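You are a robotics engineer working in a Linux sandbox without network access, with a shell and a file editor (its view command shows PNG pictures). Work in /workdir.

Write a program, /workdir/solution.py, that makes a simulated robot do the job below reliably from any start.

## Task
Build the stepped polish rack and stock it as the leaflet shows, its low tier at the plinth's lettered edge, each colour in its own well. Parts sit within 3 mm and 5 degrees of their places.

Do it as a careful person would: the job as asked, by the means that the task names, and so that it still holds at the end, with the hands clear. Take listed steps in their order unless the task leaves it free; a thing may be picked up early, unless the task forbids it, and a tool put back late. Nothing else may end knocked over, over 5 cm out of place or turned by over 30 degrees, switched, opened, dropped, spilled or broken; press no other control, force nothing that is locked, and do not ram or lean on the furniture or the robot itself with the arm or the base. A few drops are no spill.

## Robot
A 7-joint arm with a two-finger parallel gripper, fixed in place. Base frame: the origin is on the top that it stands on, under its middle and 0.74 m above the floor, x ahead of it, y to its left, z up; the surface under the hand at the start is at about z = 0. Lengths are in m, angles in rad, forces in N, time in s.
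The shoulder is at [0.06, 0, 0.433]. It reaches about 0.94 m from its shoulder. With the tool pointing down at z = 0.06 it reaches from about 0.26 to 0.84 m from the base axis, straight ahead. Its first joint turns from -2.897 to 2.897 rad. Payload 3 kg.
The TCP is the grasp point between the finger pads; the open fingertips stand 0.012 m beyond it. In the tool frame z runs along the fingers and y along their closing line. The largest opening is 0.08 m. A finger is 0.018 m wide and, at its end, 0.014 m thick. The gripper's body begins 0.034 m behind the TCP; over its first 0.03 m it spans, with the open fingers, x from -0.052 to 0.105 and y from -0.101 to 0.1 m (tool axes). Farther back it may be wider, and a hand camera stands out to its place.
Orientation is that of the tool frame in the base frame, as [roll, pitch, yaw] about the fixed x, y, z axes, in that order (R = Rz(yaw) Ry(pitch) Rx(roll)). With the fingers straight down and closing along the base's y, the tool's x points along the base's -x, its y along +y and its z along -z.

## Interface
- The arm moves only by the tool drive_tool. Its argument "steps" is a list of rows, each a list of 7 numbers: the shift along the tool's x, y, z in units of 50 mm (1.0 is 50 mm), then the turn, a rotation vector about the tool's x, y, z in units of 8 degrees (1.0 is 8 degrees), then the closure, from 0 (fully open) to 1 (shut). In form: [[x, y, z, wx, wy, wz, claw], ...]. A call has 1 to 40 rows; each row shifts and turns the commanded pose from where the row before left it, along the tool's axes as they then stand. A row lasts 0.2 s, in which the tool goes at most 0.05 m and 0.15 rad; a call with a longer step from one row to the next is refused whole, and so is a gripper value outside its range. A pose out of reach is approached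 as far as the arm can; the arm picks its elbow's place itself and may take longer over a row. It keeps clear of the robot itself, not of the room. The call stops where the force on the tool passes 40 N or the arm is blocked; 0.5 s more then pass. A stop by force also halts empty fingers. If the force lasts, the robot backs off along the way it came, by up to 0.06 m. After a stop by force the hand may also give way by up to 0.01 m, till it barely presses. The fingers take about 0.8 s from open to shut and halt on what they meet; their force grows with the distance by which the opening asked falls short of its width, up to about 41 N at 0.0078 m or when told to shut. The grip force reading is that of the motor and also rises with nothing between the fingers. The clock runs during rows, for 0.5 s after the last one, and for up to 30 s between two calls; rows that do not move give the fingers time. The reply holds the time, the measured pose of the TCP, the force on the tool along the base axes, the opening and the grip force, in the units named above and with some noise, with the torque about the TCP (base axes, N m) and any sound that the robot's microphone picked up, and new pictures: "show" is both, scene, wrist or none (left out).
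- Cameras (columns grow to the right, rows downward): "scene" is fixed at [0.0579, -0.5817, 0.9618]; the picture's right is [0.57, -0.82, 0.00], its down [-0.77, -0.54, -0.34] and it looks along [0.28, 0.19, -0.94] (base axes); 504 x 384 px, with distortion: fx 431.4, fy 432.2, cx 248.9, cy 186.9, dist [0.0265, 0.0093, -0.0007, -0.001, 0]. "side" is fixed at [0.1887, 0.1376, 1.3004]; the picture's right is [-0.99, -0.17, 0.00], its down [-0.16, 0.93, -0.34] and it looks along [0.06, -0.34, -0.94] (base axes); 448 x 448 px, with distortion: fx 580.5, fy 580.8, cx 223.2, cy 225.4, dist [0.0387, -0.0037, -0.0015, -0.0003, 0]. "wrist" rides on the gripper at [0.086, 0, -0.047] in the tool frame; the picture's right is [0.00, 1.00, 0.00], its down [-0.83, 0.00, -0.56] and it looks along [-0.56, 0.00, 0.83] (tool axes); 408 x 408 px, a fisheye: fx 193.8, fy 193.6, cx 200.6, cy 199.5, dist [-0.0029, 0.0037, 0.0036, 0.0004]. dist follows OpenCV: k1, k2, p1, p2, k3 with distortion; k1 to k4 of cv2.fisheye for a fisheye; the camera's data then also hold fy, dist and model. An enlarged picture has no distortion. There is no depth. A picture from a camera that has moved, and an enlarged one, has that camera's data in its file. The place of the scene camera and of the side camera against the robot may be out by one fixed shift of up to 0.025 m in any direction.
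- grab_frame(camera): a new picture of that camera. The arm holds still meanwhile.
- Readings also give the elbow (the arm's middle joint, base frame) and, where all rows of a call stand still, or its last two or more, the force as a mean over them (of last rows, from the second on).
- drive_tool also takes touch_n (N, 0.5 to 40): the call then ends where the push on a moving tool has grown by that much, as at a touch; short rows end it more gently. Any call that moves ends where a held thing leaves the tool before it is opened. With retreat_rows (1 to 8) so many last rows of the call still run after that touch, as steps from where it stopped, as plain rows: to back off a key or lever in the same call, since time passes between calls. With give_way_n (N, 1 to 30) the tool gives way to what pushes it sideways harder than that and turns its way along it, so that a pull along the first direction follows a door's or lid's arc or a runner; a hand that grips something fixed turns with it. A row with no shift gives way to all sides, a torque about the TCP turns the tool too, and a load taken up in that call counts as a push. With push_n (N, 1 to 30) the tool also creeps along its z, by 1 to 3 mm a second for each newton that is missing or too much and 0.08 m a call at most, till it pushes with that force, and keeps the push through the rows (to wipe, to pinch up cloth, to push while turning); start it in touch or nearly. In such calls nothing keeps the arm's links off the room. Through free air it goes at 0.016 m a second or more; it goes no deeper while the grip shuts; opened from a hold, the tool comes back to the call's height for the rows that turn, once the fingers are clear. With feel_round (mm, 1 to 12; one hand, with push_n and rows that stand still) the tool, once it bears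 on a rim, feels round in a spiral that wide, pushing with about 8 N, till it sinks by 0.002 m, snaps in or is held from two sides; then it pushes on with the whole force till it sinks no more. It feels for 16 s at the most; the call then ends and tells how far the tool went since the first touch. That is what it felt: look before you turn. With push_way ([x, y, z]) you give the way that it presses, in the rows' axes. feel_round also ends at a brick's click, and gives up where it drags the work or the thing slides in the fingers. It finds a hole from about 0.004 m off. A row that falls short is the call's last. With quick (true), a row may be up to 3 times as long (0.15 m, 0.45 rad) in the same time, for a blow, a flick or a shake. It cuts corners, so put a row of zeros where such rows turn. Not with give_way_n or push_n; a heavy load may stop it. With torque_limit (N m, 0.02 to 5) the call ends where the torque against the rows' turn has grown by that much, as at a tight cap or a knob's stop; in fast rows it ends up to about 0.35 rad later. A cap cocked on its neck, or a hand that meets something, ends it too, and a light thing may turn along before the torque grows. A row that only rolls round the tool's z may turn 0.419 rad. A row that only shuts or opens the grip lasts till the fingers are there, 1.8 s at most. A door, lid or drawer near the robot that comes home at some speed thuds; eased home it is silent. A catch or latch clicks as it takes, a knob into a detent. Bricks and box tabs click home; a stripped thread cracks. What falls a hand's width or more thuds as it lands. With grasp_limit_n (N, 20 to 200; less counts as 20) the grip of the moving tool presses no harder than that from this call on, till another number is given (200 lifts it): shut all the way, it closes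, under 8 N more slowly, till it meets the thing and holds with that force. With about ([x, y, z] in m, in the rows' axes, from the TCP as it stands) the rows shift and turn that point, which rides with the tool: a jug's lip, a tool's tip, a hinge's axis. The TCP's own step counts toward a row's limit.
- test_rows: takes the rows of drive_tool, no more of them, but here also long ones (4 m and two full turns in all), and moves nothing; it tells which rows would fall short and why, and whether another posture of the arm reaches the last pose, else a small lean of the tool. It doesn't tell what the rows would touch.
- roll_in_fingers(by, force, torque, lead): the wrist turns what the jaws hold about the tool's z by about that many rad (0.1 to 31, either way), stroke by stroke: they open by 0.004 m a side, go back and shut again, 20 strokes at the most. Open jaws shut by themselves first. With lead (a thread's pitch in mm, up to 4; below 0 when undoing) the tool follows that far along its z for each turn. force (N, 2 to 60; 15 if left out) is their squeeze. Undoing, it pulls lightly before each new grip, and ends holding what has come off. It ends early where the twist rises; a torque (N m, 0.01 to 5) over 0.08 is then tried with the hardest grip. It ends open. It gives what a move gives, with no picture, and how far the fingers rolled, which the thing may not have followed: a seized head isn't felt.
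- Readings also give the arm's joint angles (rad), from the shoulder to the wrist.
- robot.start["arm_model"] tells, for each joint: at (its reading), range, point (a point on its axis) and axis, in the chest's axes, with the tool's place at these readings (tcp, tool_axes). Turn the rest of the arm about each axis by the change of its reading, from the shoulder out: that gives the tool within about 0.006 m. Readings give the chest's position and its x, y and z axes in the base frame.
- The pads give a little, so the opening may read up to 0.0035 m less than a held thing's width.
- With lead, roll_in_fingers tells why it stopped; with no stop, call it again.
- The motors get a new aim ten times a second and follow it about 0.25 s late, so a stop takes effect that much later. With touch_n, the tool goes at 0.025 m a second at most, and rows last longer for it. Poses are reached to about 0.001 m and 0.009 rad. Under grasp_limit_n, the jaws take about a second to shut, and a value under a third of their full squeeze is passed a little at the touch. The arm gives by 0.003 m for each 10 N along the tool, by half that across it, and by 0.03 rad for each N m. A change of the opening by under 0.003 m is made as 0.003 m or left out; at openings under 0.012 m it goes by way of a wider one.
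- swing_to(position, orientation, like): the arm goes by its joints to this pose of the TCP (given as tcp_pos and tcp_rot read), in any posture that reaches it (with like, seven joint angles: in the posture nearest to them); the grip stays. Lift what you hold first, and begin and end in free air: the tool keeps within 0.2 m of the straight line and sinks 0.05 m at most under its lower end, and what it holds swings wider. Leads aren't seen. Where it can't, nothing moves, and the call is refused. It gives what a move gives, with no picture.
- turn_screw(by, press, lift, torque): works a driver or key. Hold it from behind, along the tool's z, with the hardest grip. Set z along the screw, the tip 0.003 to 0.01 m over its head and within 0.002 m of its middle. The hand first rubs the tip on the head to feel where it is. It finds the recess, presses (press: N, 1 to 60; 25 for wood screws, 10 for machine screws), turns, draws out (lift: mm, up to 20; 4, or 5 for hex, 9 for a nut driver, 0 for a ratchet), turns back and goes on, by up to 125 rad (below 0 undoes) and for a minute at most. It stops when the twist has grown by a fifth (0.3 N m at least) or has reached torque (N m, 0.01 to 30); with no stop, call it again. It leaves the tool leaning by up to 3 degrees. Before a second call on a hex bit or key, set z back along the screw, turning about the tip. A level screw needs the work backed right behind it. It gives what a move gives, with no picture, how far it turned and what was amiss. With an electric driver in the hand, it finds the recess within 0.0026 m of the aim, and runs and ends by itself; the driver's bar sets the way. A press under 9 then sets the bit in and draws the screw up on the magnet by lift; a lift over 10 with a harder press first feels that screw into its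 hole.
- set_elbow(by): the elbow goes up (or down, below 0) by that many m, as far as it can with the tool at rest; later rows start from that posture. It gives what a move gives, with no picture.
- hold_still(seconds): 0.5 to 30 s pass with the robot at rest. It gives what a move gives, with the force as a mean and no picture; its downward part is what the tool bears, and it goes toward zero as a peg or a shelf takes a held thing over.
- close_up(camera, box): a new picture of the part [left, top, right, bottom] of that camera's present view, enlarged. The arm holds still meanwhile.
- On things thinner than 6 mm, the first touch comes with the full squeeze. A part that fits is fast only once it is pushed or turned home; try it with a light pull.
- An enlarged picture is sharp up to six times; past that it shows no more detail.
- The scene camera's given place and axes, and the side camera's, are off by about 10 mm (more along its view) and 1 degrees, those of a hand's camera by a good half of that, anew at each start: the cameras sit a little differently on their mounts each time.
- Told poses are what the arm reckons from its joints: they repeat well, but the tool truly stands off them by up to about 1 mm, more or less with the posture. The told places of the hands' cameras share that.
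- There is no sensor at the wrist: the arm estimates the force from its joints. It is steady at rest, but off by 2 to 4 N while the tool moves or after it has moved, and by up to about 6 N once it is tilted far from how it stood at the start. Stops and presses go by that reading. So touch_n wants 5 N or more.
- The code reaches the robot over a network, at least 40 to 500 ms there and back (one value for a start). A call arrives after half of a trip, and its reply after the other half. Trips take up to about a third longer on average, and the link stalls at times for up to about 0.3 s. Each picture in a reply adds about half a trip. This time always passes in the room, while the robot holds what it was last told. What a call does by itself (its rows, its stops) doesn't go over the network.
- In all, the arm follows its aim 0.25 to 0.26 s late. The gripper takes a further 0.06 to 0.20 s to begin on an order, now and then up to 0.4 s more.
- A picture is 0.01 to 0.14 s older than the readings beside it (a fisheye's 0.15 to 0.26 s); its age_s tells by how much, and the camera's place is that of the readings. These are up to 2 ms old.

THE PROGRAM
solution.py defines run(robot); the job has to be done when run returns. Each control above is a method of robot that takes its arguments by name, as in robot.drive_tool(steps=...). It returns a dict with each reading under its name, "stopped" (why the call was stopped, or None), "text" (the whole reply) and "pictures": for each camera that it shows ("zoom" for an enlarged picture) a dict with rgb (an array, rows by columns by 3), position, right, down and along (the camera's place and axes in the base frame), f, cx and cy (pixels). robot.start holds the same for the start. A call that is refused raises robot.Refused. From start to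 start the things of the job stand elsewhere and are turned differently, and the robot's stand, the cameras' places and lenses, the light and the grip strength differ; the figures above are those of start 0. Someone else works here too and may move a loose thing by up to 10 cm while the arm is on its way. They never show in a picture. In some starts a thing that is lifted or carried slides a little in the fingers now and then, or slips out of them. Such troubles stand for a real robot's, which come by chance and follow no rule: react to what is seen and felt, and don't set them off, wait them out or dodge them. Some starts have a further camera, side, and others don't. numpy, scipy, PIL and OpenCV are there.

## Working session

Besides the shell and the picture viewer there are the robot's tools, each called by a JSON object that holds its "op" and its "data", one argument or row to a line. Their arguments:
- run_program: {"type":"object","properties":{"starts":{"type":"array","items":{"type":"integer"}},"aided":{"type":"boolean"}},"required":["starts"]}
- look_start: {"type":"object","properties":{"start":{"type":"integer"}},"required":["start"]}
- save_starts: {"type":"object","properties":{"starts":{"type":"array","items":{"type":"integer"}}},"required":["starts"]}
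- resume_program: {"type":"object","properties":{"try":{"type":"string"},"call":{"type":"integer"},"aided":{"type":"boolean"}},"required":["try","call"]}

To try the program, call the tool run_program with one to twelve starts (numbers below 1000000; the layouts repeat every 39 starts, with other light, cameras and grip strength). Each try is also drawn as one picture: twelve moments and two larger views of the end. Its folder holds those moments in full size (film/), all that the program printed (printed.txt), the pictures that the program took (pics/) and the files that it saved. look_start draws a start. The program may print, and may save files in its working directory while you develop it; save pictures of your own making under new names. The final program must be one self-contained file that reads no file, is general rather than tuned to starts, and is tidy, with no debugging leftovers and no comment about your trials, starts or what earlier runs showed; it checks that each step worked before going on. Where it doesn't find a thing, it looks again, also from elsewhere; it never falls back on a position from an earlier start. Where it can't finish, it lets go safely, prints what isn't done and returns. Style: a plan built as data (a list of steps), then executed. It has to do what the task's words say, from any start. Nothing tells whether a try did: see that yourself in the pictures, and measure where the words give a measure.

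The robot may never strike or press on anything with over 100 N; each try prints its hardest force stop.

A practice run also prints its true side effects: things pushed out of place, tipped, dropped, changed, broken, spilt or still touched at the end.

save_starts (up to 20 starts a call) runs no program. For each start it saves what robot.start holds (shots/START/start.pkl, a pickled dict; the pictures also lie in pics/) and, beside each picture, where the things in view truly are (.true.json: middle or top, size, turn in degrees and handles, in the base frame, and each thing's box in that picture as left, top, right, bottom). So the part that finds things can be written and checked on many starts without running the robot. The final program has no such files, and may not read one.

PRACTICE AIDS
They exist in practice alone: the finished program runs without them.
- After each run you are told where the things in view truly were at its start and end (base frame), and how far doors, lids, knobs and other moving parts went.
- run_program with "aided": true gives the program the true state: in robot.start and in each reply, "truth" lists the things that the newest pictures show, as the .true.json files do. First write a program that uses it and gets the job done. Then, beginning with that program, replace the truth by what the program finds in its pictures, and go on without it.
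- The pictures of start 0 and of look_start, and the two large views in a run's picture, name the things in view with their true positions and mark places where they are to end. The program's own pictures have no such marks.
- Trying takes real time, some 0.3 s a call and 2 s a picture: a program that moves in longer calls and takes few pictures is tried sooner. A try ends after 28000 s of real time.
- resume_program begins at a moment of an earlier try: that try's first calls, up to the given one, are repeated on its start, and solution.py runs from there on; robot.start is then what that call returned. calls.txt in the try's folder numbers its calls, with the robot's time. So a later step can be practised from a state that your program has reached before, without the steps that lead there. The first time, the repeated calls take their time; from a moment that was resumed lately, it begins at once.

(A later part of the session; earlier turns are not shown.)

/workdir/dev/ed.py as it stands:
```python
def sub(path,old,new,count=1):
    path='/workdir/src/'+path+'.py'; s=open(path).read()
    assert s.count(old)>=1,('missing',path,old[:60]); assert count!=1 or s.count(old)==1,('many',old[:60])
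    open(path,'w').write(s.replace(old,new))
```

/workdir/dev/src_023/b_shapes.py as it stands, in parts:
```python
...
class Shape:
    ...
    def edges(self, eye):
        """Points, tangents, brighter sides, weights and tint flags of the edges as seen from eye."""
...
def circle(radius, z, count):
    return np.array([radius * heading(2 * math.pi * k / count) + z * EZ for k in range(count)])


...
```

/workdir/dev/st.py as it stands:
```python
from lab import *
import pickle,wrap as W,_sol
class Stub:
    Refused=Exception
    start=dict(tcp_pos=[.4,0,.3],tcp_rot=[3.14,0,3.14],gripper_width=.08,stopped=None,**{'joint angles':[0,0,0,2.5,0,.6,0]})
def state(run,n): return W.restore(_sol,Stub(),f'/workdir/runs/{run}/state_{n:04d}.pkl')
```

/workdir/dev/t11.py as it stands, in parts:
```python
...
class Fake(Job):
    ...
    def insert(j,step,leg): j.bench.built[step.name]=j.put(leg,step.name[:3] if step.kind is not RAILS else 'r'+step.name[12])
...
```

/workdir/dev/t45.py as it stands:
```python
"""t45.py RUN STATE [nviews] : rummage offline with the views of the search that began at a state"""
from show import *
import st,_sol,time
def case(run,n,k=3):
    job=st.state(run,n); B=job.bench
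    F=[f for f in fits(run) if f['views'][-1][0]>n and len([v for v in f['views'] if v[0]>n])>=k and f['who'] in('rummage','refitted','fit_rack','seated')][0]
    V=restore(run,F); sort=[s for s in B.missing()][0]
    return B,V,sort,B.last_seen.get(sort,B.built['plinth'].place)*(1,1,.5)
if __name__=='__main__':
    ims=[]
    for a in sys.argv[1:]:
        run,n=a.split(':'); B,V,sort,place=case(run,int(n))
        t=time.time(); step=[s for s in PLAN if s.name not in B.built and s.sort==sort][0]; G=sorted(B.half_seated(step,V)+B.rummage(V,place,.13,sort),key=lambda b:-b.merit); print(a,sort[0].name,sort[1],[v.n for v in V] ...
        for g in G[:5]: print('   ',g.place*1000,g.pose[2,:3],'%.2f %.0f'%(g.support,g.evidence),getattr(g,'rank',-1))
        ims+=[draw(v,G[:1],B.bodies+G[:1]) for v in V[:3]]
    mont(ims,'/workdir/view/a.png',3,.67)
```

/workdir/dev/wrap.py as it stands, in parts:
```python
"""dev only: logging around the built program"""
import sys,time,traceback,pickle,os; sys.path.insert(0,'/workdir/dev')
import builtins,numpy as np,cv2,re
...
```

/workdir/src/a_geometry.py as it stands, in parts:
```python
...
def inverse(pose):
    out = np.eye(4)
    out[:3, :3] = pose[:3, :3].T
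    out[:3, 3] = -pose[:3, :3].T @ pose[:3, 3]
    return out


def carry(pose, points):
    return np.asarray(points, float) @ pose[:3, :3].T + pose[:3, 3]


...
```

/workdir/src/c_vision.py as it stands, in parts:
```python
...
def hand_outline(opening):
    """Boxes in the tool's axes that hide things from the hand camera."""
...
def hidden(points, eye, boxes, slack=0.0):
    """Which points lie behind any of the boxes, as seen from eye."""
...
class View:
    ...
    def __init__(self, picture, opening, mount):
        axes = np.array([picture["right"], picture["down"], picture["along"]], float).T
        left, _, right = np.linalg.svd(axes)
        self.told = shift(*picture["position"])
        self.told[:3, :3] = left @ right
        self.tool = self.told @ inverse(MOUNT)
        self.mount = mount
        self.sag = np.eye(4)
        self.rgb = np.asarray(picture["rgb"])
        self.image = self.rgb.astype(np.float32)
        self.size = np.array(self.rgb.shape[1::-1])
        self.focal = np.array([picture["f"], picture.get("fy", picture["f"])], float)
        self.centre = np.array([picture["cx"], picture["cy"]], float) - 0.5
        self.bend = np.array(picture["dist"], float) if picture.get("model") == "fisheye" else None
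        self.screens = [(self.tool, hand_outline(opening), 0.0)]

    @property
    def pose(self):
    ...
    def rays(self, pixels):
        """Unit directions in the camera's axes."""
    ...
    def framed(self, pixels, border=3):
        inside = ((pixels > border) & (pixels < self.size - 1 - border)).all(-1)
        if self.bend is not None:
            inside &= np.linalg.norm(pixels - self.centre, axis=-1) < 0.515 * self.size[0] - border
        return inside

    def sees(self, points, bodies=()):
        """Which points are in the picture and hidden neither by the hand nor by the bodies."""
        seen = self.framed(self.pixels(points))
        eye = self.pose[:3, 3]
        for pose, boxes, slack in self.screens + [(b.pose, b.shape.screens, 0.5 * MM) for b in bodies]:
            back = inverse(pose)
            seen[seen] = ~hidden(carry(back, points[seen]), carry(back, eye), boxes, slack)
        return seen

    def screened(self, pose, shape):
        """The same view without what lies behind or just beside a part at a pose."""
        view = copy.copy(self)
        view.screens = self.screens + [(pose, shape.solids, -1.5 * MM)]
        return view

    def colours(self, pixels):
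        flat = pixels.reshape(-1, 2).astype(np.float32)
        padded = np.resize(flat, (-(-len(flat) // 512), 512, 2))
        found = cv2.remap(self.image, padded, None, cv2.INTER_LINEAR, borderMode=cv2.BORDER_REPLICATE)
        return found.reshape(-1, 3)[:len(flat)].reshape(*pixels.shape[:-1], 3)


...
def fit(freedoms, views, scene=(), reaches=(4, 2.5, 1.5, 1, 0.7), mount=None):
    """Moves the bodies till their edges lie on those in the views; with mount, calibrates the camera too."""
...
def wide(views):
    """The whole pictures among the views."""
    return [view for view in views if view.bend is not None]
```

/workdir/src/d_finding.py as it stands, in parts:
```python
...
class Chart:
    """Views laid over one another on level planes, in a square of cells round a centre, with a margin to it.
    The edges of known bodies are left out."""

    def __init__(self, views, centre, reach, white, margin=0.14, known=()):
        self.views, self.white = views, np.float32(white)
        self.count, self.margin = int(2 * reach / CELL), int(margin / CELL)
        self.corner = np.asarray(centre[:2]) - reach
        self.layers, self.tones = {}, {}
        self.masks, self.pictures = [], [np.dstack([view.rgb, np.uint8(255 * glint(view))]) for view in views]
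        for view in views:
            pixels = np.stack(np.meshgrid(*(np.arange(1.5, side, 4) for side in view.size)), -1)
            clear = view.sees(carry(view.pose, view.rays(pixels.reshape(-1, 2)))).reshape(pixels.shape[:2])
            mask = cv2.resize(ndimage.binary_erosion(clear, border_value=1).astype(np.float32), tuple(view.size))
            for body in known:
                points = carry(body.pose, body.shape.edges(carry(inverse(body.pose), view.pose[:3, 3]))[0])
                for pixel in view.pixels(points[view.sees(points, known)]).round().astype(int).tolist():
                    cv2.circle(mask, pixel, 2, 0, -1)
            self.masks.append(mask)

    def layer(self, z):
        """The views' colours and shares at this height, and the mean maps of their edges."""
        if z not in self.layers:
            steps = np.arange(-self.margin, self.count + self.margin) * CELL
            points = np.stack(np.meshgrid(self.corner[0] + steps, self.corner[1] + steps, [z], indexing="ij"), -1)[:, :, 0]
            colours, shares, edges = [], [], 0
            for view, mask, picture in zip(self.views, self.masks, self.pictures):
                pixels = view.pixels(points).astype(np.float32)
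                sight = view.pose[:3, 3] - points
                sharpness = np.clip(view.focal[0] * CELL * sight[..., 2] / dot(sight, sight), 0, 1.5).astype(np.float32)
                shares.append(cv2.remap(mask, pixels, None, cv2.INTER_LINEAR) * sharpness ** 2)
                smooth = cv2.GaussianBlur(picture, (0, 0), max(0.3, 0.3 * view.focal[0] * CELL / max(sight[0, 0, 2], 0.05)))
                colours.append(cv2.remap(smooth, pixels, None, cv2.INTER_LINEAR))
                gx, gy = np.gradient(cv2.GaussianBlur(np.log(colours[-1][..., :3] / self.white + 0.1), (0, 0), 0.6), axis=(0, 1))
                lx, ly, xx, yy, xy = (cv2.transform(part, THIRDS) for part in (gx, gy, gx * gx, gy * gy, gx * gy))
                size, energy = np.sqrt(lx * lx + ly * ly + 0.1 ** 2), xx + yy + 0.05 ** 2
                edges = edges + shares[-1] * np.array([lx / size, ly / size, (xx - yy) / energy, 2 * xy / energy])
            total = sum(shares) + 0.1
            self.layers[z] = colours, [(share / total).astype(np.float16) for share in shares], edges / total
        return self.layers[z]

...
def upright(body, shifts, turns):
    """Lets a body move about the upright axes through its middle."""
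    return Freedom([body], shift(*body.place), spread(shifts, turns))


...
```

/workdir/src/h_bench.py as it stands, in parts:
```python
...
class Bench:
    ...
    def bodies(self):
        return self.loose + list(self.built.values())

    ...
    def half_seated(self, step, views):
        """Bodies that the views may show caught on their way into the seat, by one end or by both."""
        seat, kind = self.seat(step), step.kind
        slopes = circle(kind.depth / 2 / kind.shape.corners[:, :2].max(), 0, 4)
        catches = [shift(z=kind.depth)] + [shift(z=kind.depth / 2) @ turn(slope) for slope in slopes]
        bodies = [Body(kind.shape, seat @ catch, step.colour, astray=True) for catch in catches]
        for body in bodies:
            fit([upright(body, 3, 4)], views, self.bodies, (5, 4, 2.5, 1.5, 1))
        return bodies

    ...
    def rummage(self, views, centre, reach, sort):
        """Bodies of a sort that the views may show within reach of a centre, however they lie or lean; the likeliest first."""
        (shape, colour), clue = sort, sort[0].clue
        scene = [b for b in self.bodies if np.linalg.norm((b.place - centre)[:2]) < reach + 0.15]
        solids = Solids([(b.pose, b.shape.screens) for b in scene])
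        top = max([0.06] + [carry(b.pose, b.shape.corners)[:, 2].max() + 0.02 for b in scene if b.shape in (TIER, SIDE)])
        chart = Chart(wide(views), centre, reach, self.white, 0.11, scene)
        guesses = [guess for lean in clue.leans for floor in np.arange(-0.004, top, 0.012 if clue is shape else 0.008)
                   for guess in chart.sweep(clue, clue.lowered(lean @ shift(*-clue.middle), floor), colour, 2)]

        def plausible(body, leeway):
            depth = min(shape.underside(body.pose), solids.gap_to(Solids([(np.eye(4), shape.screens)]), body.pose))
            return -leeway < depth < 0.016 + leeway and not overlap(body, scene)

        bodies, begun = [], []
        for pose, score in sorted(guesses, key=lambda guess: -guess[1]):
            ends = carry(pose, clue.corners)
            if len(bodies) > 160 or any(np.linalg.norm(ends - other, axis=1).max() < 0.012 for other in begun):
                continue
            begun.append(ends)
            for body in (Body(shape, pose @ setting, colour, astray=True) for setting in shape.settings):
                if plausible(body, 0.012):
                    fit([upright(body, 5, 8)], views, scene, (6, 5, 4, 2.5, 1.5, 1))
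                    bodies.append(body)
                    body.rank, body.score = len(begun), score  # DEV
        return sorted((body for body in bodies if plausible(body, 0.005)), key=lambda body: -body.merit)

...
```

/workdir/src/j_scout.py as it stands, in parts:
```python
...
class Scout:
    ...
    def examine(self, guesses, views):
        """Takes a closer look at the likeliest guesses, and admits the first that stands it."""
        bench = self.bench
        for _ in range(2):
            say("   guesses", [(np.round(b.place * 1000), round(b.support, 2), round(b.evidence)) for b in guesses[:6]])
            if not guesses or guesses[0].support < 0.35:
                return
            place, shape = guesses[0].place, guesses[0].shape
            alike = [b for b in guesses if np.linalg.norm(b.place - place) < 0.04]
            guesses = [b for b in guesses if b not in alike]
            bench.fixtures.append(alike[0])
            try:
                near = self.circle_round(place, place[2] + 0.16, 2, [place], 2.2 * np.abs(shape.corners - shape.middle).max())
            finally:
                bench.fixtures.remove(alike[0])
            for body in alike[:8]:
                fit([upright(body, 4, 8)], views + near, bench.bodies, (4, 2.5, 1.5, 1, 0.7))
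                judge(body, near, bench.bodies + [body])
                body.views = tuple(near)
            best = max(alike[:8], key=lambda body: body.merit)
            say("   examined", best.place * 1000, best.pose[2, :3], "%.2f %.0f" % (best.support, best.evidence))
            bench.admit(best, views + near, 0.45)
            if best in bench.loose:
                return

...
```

View /workdir/view/a.png

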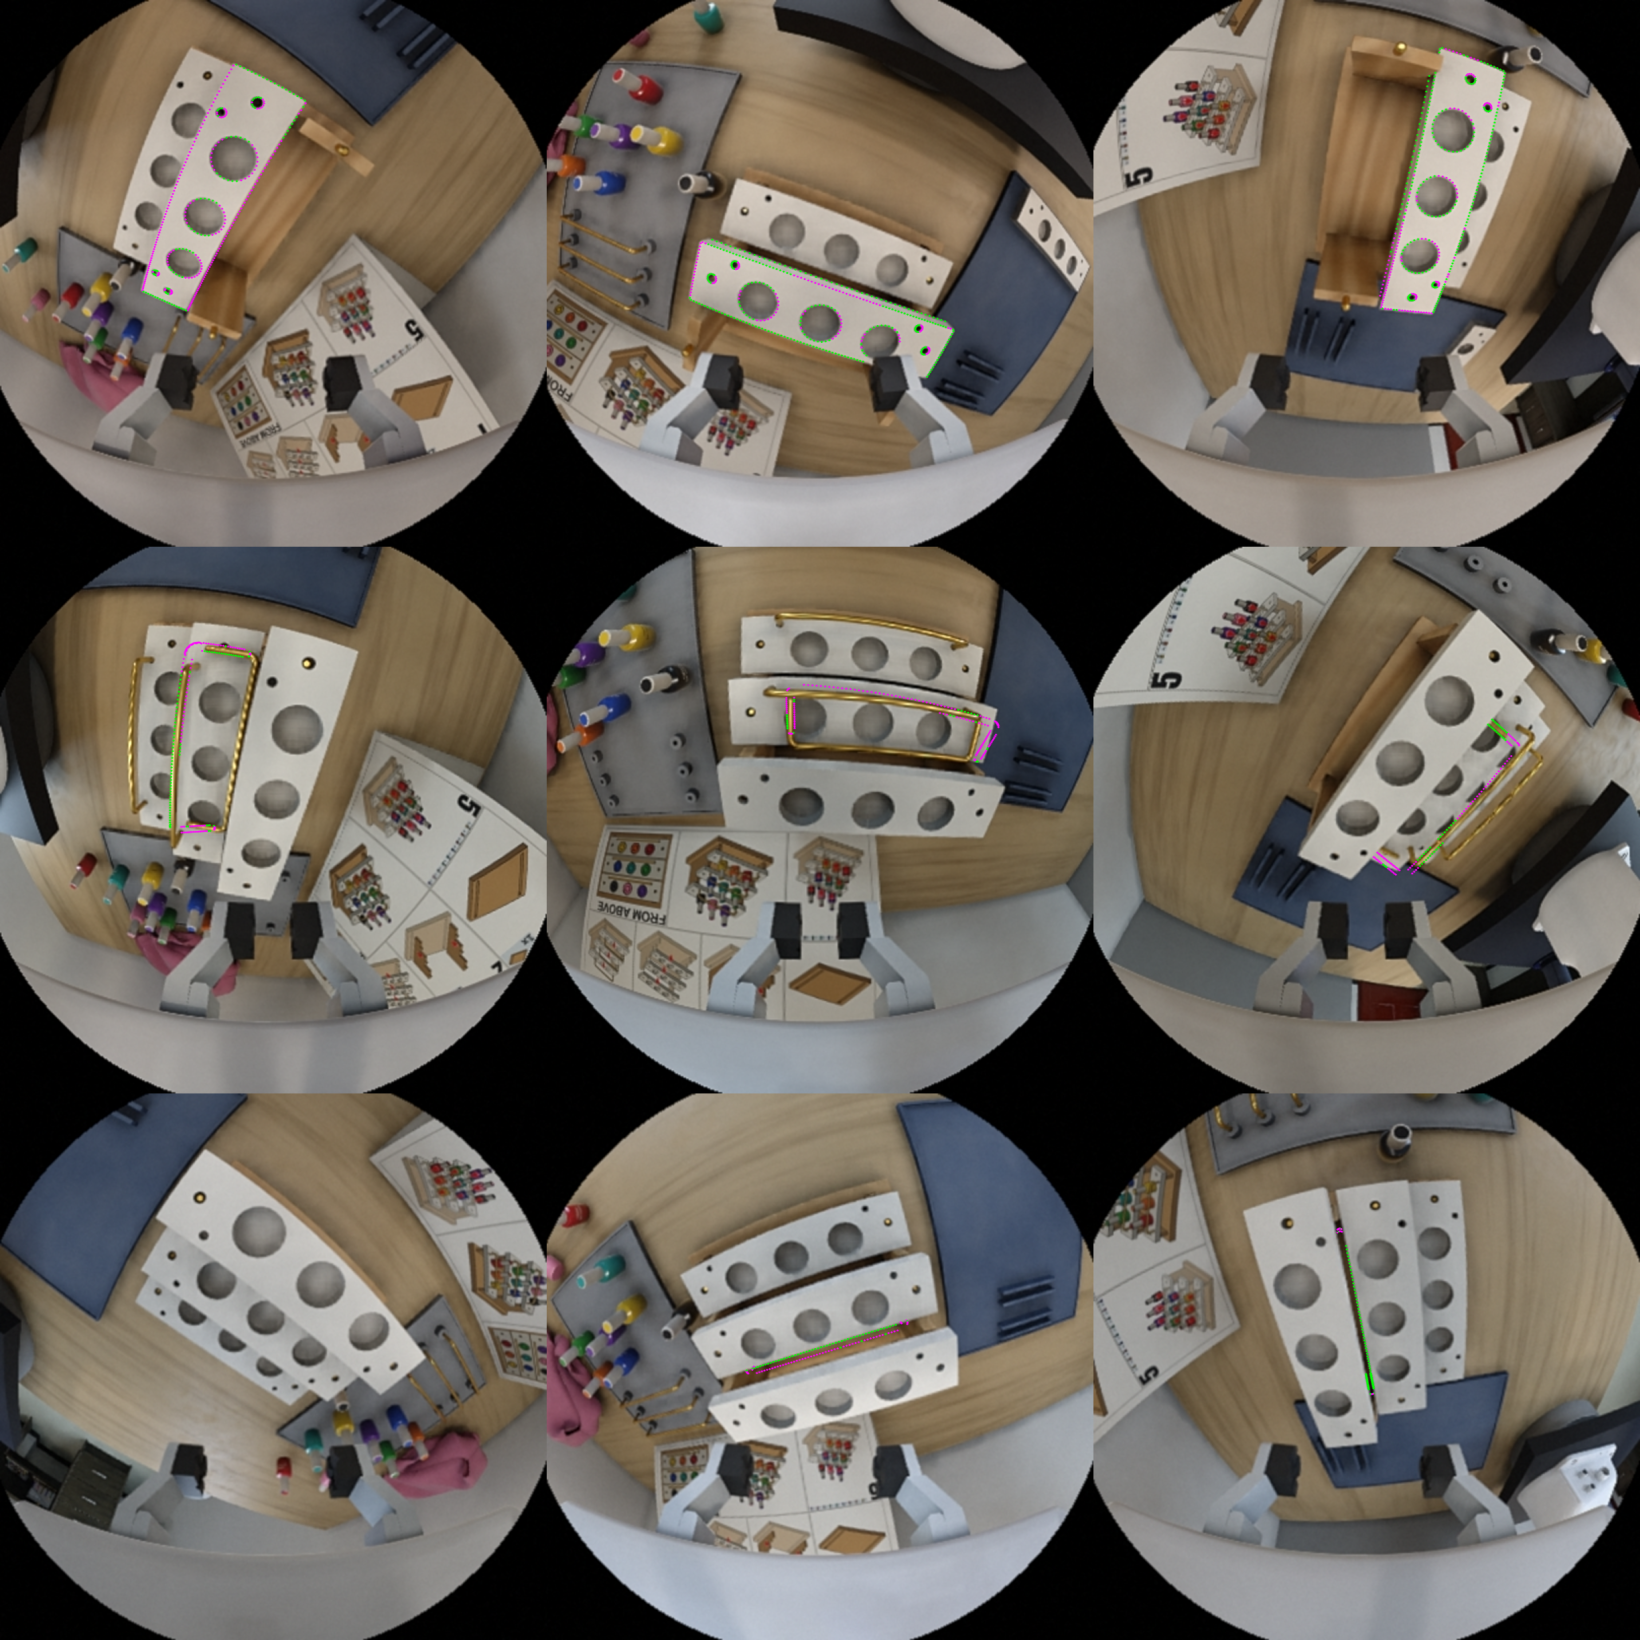

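```bash
cd /workdir && cat > /tmp/e1.py <<'EOF'
import sys; sys.path.insert(0,'/workdir/dev')
from ed import sub
sub('c_vision','''        self.screens = [(self.tool, hand_outline(opening), 0.0)]
''','''        self.screens = [(self.tool, hand_outline(opening), 0.0)]
        self.open = np.ones(self.rgb.shape[:2], np.uint8)
''')
sub('c_vision','''        seen = self.framed(self.pixels(points))
        eye = self.pose[:3, 3]
''','''        pixels, eye = self.pixels(points), self.pose[:3, 3]
        seen = self.framed(pixels)
        seen[seen] = self.open[tuple(pixels[seen, ::-1].round().astype(int).T)]
''')
sub('c_vision','''    def colours(self, pixels):''','''    def unexplained(self, bodies):
        """The same view without the edges of known bodies."""
        view, eye = copy.copy(self), self.pose[:3, 3]
        view.open = self.open.copy()
        for body in bodies:
            points, tangents = body.shape.edges(carry(inverse(body.pose), eye))[:2]
            points = carry(body.pose, np.vstack([points + along * MM * tangents for along in (-0.8, 0, 0.8)]))
            points = points[self.sees(points, bodies)]
            for pixel, distance in zip(self.pixels(points).round().astype(int).tolist(), np.linalg.norm(points - eye, axis=1)):
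                cv2.circle(view.open, pixel, max(1, round(0.8 * MM * self.focal[0] / distance)), 0, -1)
        return view

    def colours(self, pixels):''')
sub('d_finding','''    """Views laid over one another on level planes, in a square of cells round a centre, with a margin to it.
    The edges of known bodies are left out."""

    def __init__(self, views, centre, reach, white, margin=0.14, known=()):
        self.views, self.white = views, np.float32(white)''','''    """Views laid over one another on level planes, in a square of cells round a centre, with a margin to it.
    What known bodies hide is left out."""

    def __init__(self, views, centre, reach, white, margin=0.14, known=()):
        self.views, self.white, self.known = views, np.float32(white), known''')
sub('d_finding','''            clear = view.sees(carry(view.pose, view.rays(pixels.reshape(-1, 2)))).reshape(pixels.shape[:2])
            mask = cv2.resize(ndimage.binary_erosion(clear, border_value=1).astype(np.float32), tuple(view.size))
            for body in known:
                points = carry(body.pose, body.shape.edges(carry(inverse(body.pose), view.pose[:3, 3]))[0])
                for pixel in view.pixels(points[view.sees(points, known)]).round().astype(int).tolist():
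                    cv2.circle(mask, pixel, 2, 0, -1)
            self.masks.append(mask)
''','''            clear = view.framed(pixels) & ~view.blocked(carry(view.pose, view.rays(pixels.reshape(-1, 2)))).reshape(pixels.shape[:2])
            self.masks.append(view.open * cv2.resize(ndimage.binary_erosion(clear, border_value=1).astype(np.float32), tuple(view.size)))
''')
sub('d_finding','''                shares.append(cv2.remap(mask,''','''                if self.known:
                    sharpness *= ~view.blocked(points.reshape(-1, 3) + 0.003 * EZ, self.known).reshape(sharpness.shape)
                shares.append(cv2.remap(mask,''')
s=open('/workdir/src/c_vision.py').read()
a=s.index('    def sees(self'); b=s.index('    def screened(')
s=s[:a]+'''    def blocked(self, points, bodies=()):
        """Which points are hidden by the hand or by the bodies."""
        blocked = np.zeros(len(points), bool)
        for pose, boxes, slack in self.screens + [(b.pose, b.shape.screens, 0.5 * MM) for b in bodies]:
            back = inverse(pose)
            blocked[~blocked] = hidden(carry(back, points[~blocked]), carry(back, self.pose[:3, 3]), boxes, slack)
        return blocked

    def sees(self, points, bodies=()):
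        """Which points show in the picture."""
        pixels = self.pixels(points)
        seen = self.framed(pixels)
        seen[seen] = self.open[tuple(pixels[seen, ::-1].round().astype(int).T)]
        seen[seen] = ~self.blocked(points[seen], bodies)
        return seen

'''+s[b:]
open('/workdir/src/c_vision.py','w').write(s)
sub('h_bench','''        chart = Chart(wide(views), centre, reach, self.white, 0.11, scene)
''','''        views = [view.unexplained(scene) for view in views]
        chart = Chart(wide(views), centre, reach, self.white, 0.11, scene)
''')
sub('h_bench','''        for body in bodies:
            fit([upright(body, 3, 4)], views, self.bodies, (5, 4, 2.5, 1.5, 1))''','''        views = [view.unexplained(self.bodies) for view in views]
        for body in bodies:
            fit([upright(body, 3, 4)], views, self.bodies, (5, 4, 2.5, 1.5, 1))''')
sub('j_scout','''                bench.fixtures.remove(alike[0])
''','''                bench.fixtures.remove(alike[0])
            near, far = ([view.unexplained(bench.bodies) for view in group] for group in (near, views))
''')
sub('j_scout','views + near, bench.bodies, (4, 2.5, 1.5, 1, 0.7))','far + near, bench.bodies, (4, 2.5, 1.5, 1, 0.7))')
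EOF
python3 /tmp/e1.py; cd dev; export OMP_NUM_THREADS=1; rm -f ../view/a.png; python3 t45.py 023_start102:148 023_start84:298 023_start51:208 023_start84:380
```

```text
023_start102:148 tier  [151, 154, 157] [351.36 -16.46  45.35] 138s 106
    [351.62 -16.85  90.07] [-0.07  0.01  1.  ] 0.69 899 27
    [351.63 -16.83  90.07] [-0.07  0.01  1.  ] 0.69 898 43
    [351.63 -16.83  90.05] [-0.07  0.01  1.  ] 0.69 899 82
    [351.63 -16.82  90.06] [-0.07  0.01  1.  ] 0.69 899 2
    [351.63 -16.83  90.07] [-0.07  0.01  1.  ] 0.69 898 139
023_start84:298 rail  [301, 304, 307] [378.84 -10.1   65.03] 57s 72
    [368.09  -0.78  49.19] [-0.36  0.93  0.  ] 0.92 50 3
    [377.33   1.02  69.99] [-0.56  0.31 -0.77] 0.70 122 8
    [397.6   -8.66  57.47] [-0.29 -0.83 -0.48] 0.80 73 3
    [396.15  -7.65  59.89] [-0.26 -0.76 -0.6 ] 0.79 73 3
    [363.53   2.01  60.22] [-0.01  0.87  0.5 ] 0.89 48 10
023_start51:208 rail  [211, 214, 217] [ 334.21 -359.75    4.72] 64s 103
    [ 365.71 -359.65   57.54] [ 0.03 -0.96  0.26] 0.40 104 2
    [ 377.44 -353.42   52.23] [-0.02 -0.87 -0.5 ] 0.38 104 9
    [ 372.1  -367.24   54.92] [-0.06 -0.97 -0.24] 0.36 110 4
    [ 365.38 -363.71   61.37] [ 0. -1.  0.] 0.36 106 2
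    [ 390.12 -365.04   73.3 ] [-0.03  0.5  -0.86] 0.34 112 2
023_start84:380 rail  [386, 389, 392] [380.08 -10.23  64.2 ] 47s 85
    [370.88  -0.89  43.79] [-0.19 -0.85  0.49] 0.72 76 8
    [367.81  -4.1   43.18] [-0.05  0.87  0.49] 0.91 30 2
    [387.85  -0.76  42.94] [-0.03  0.45  0.89] 0.77 45 5
    [369.3   -1.49  47.23] [-0.2  -0.94  0.26] 0.70 57 8
    [370.65  -4.36  39.26] [-0.05  0.7   0.71] 0.89 24 2
```

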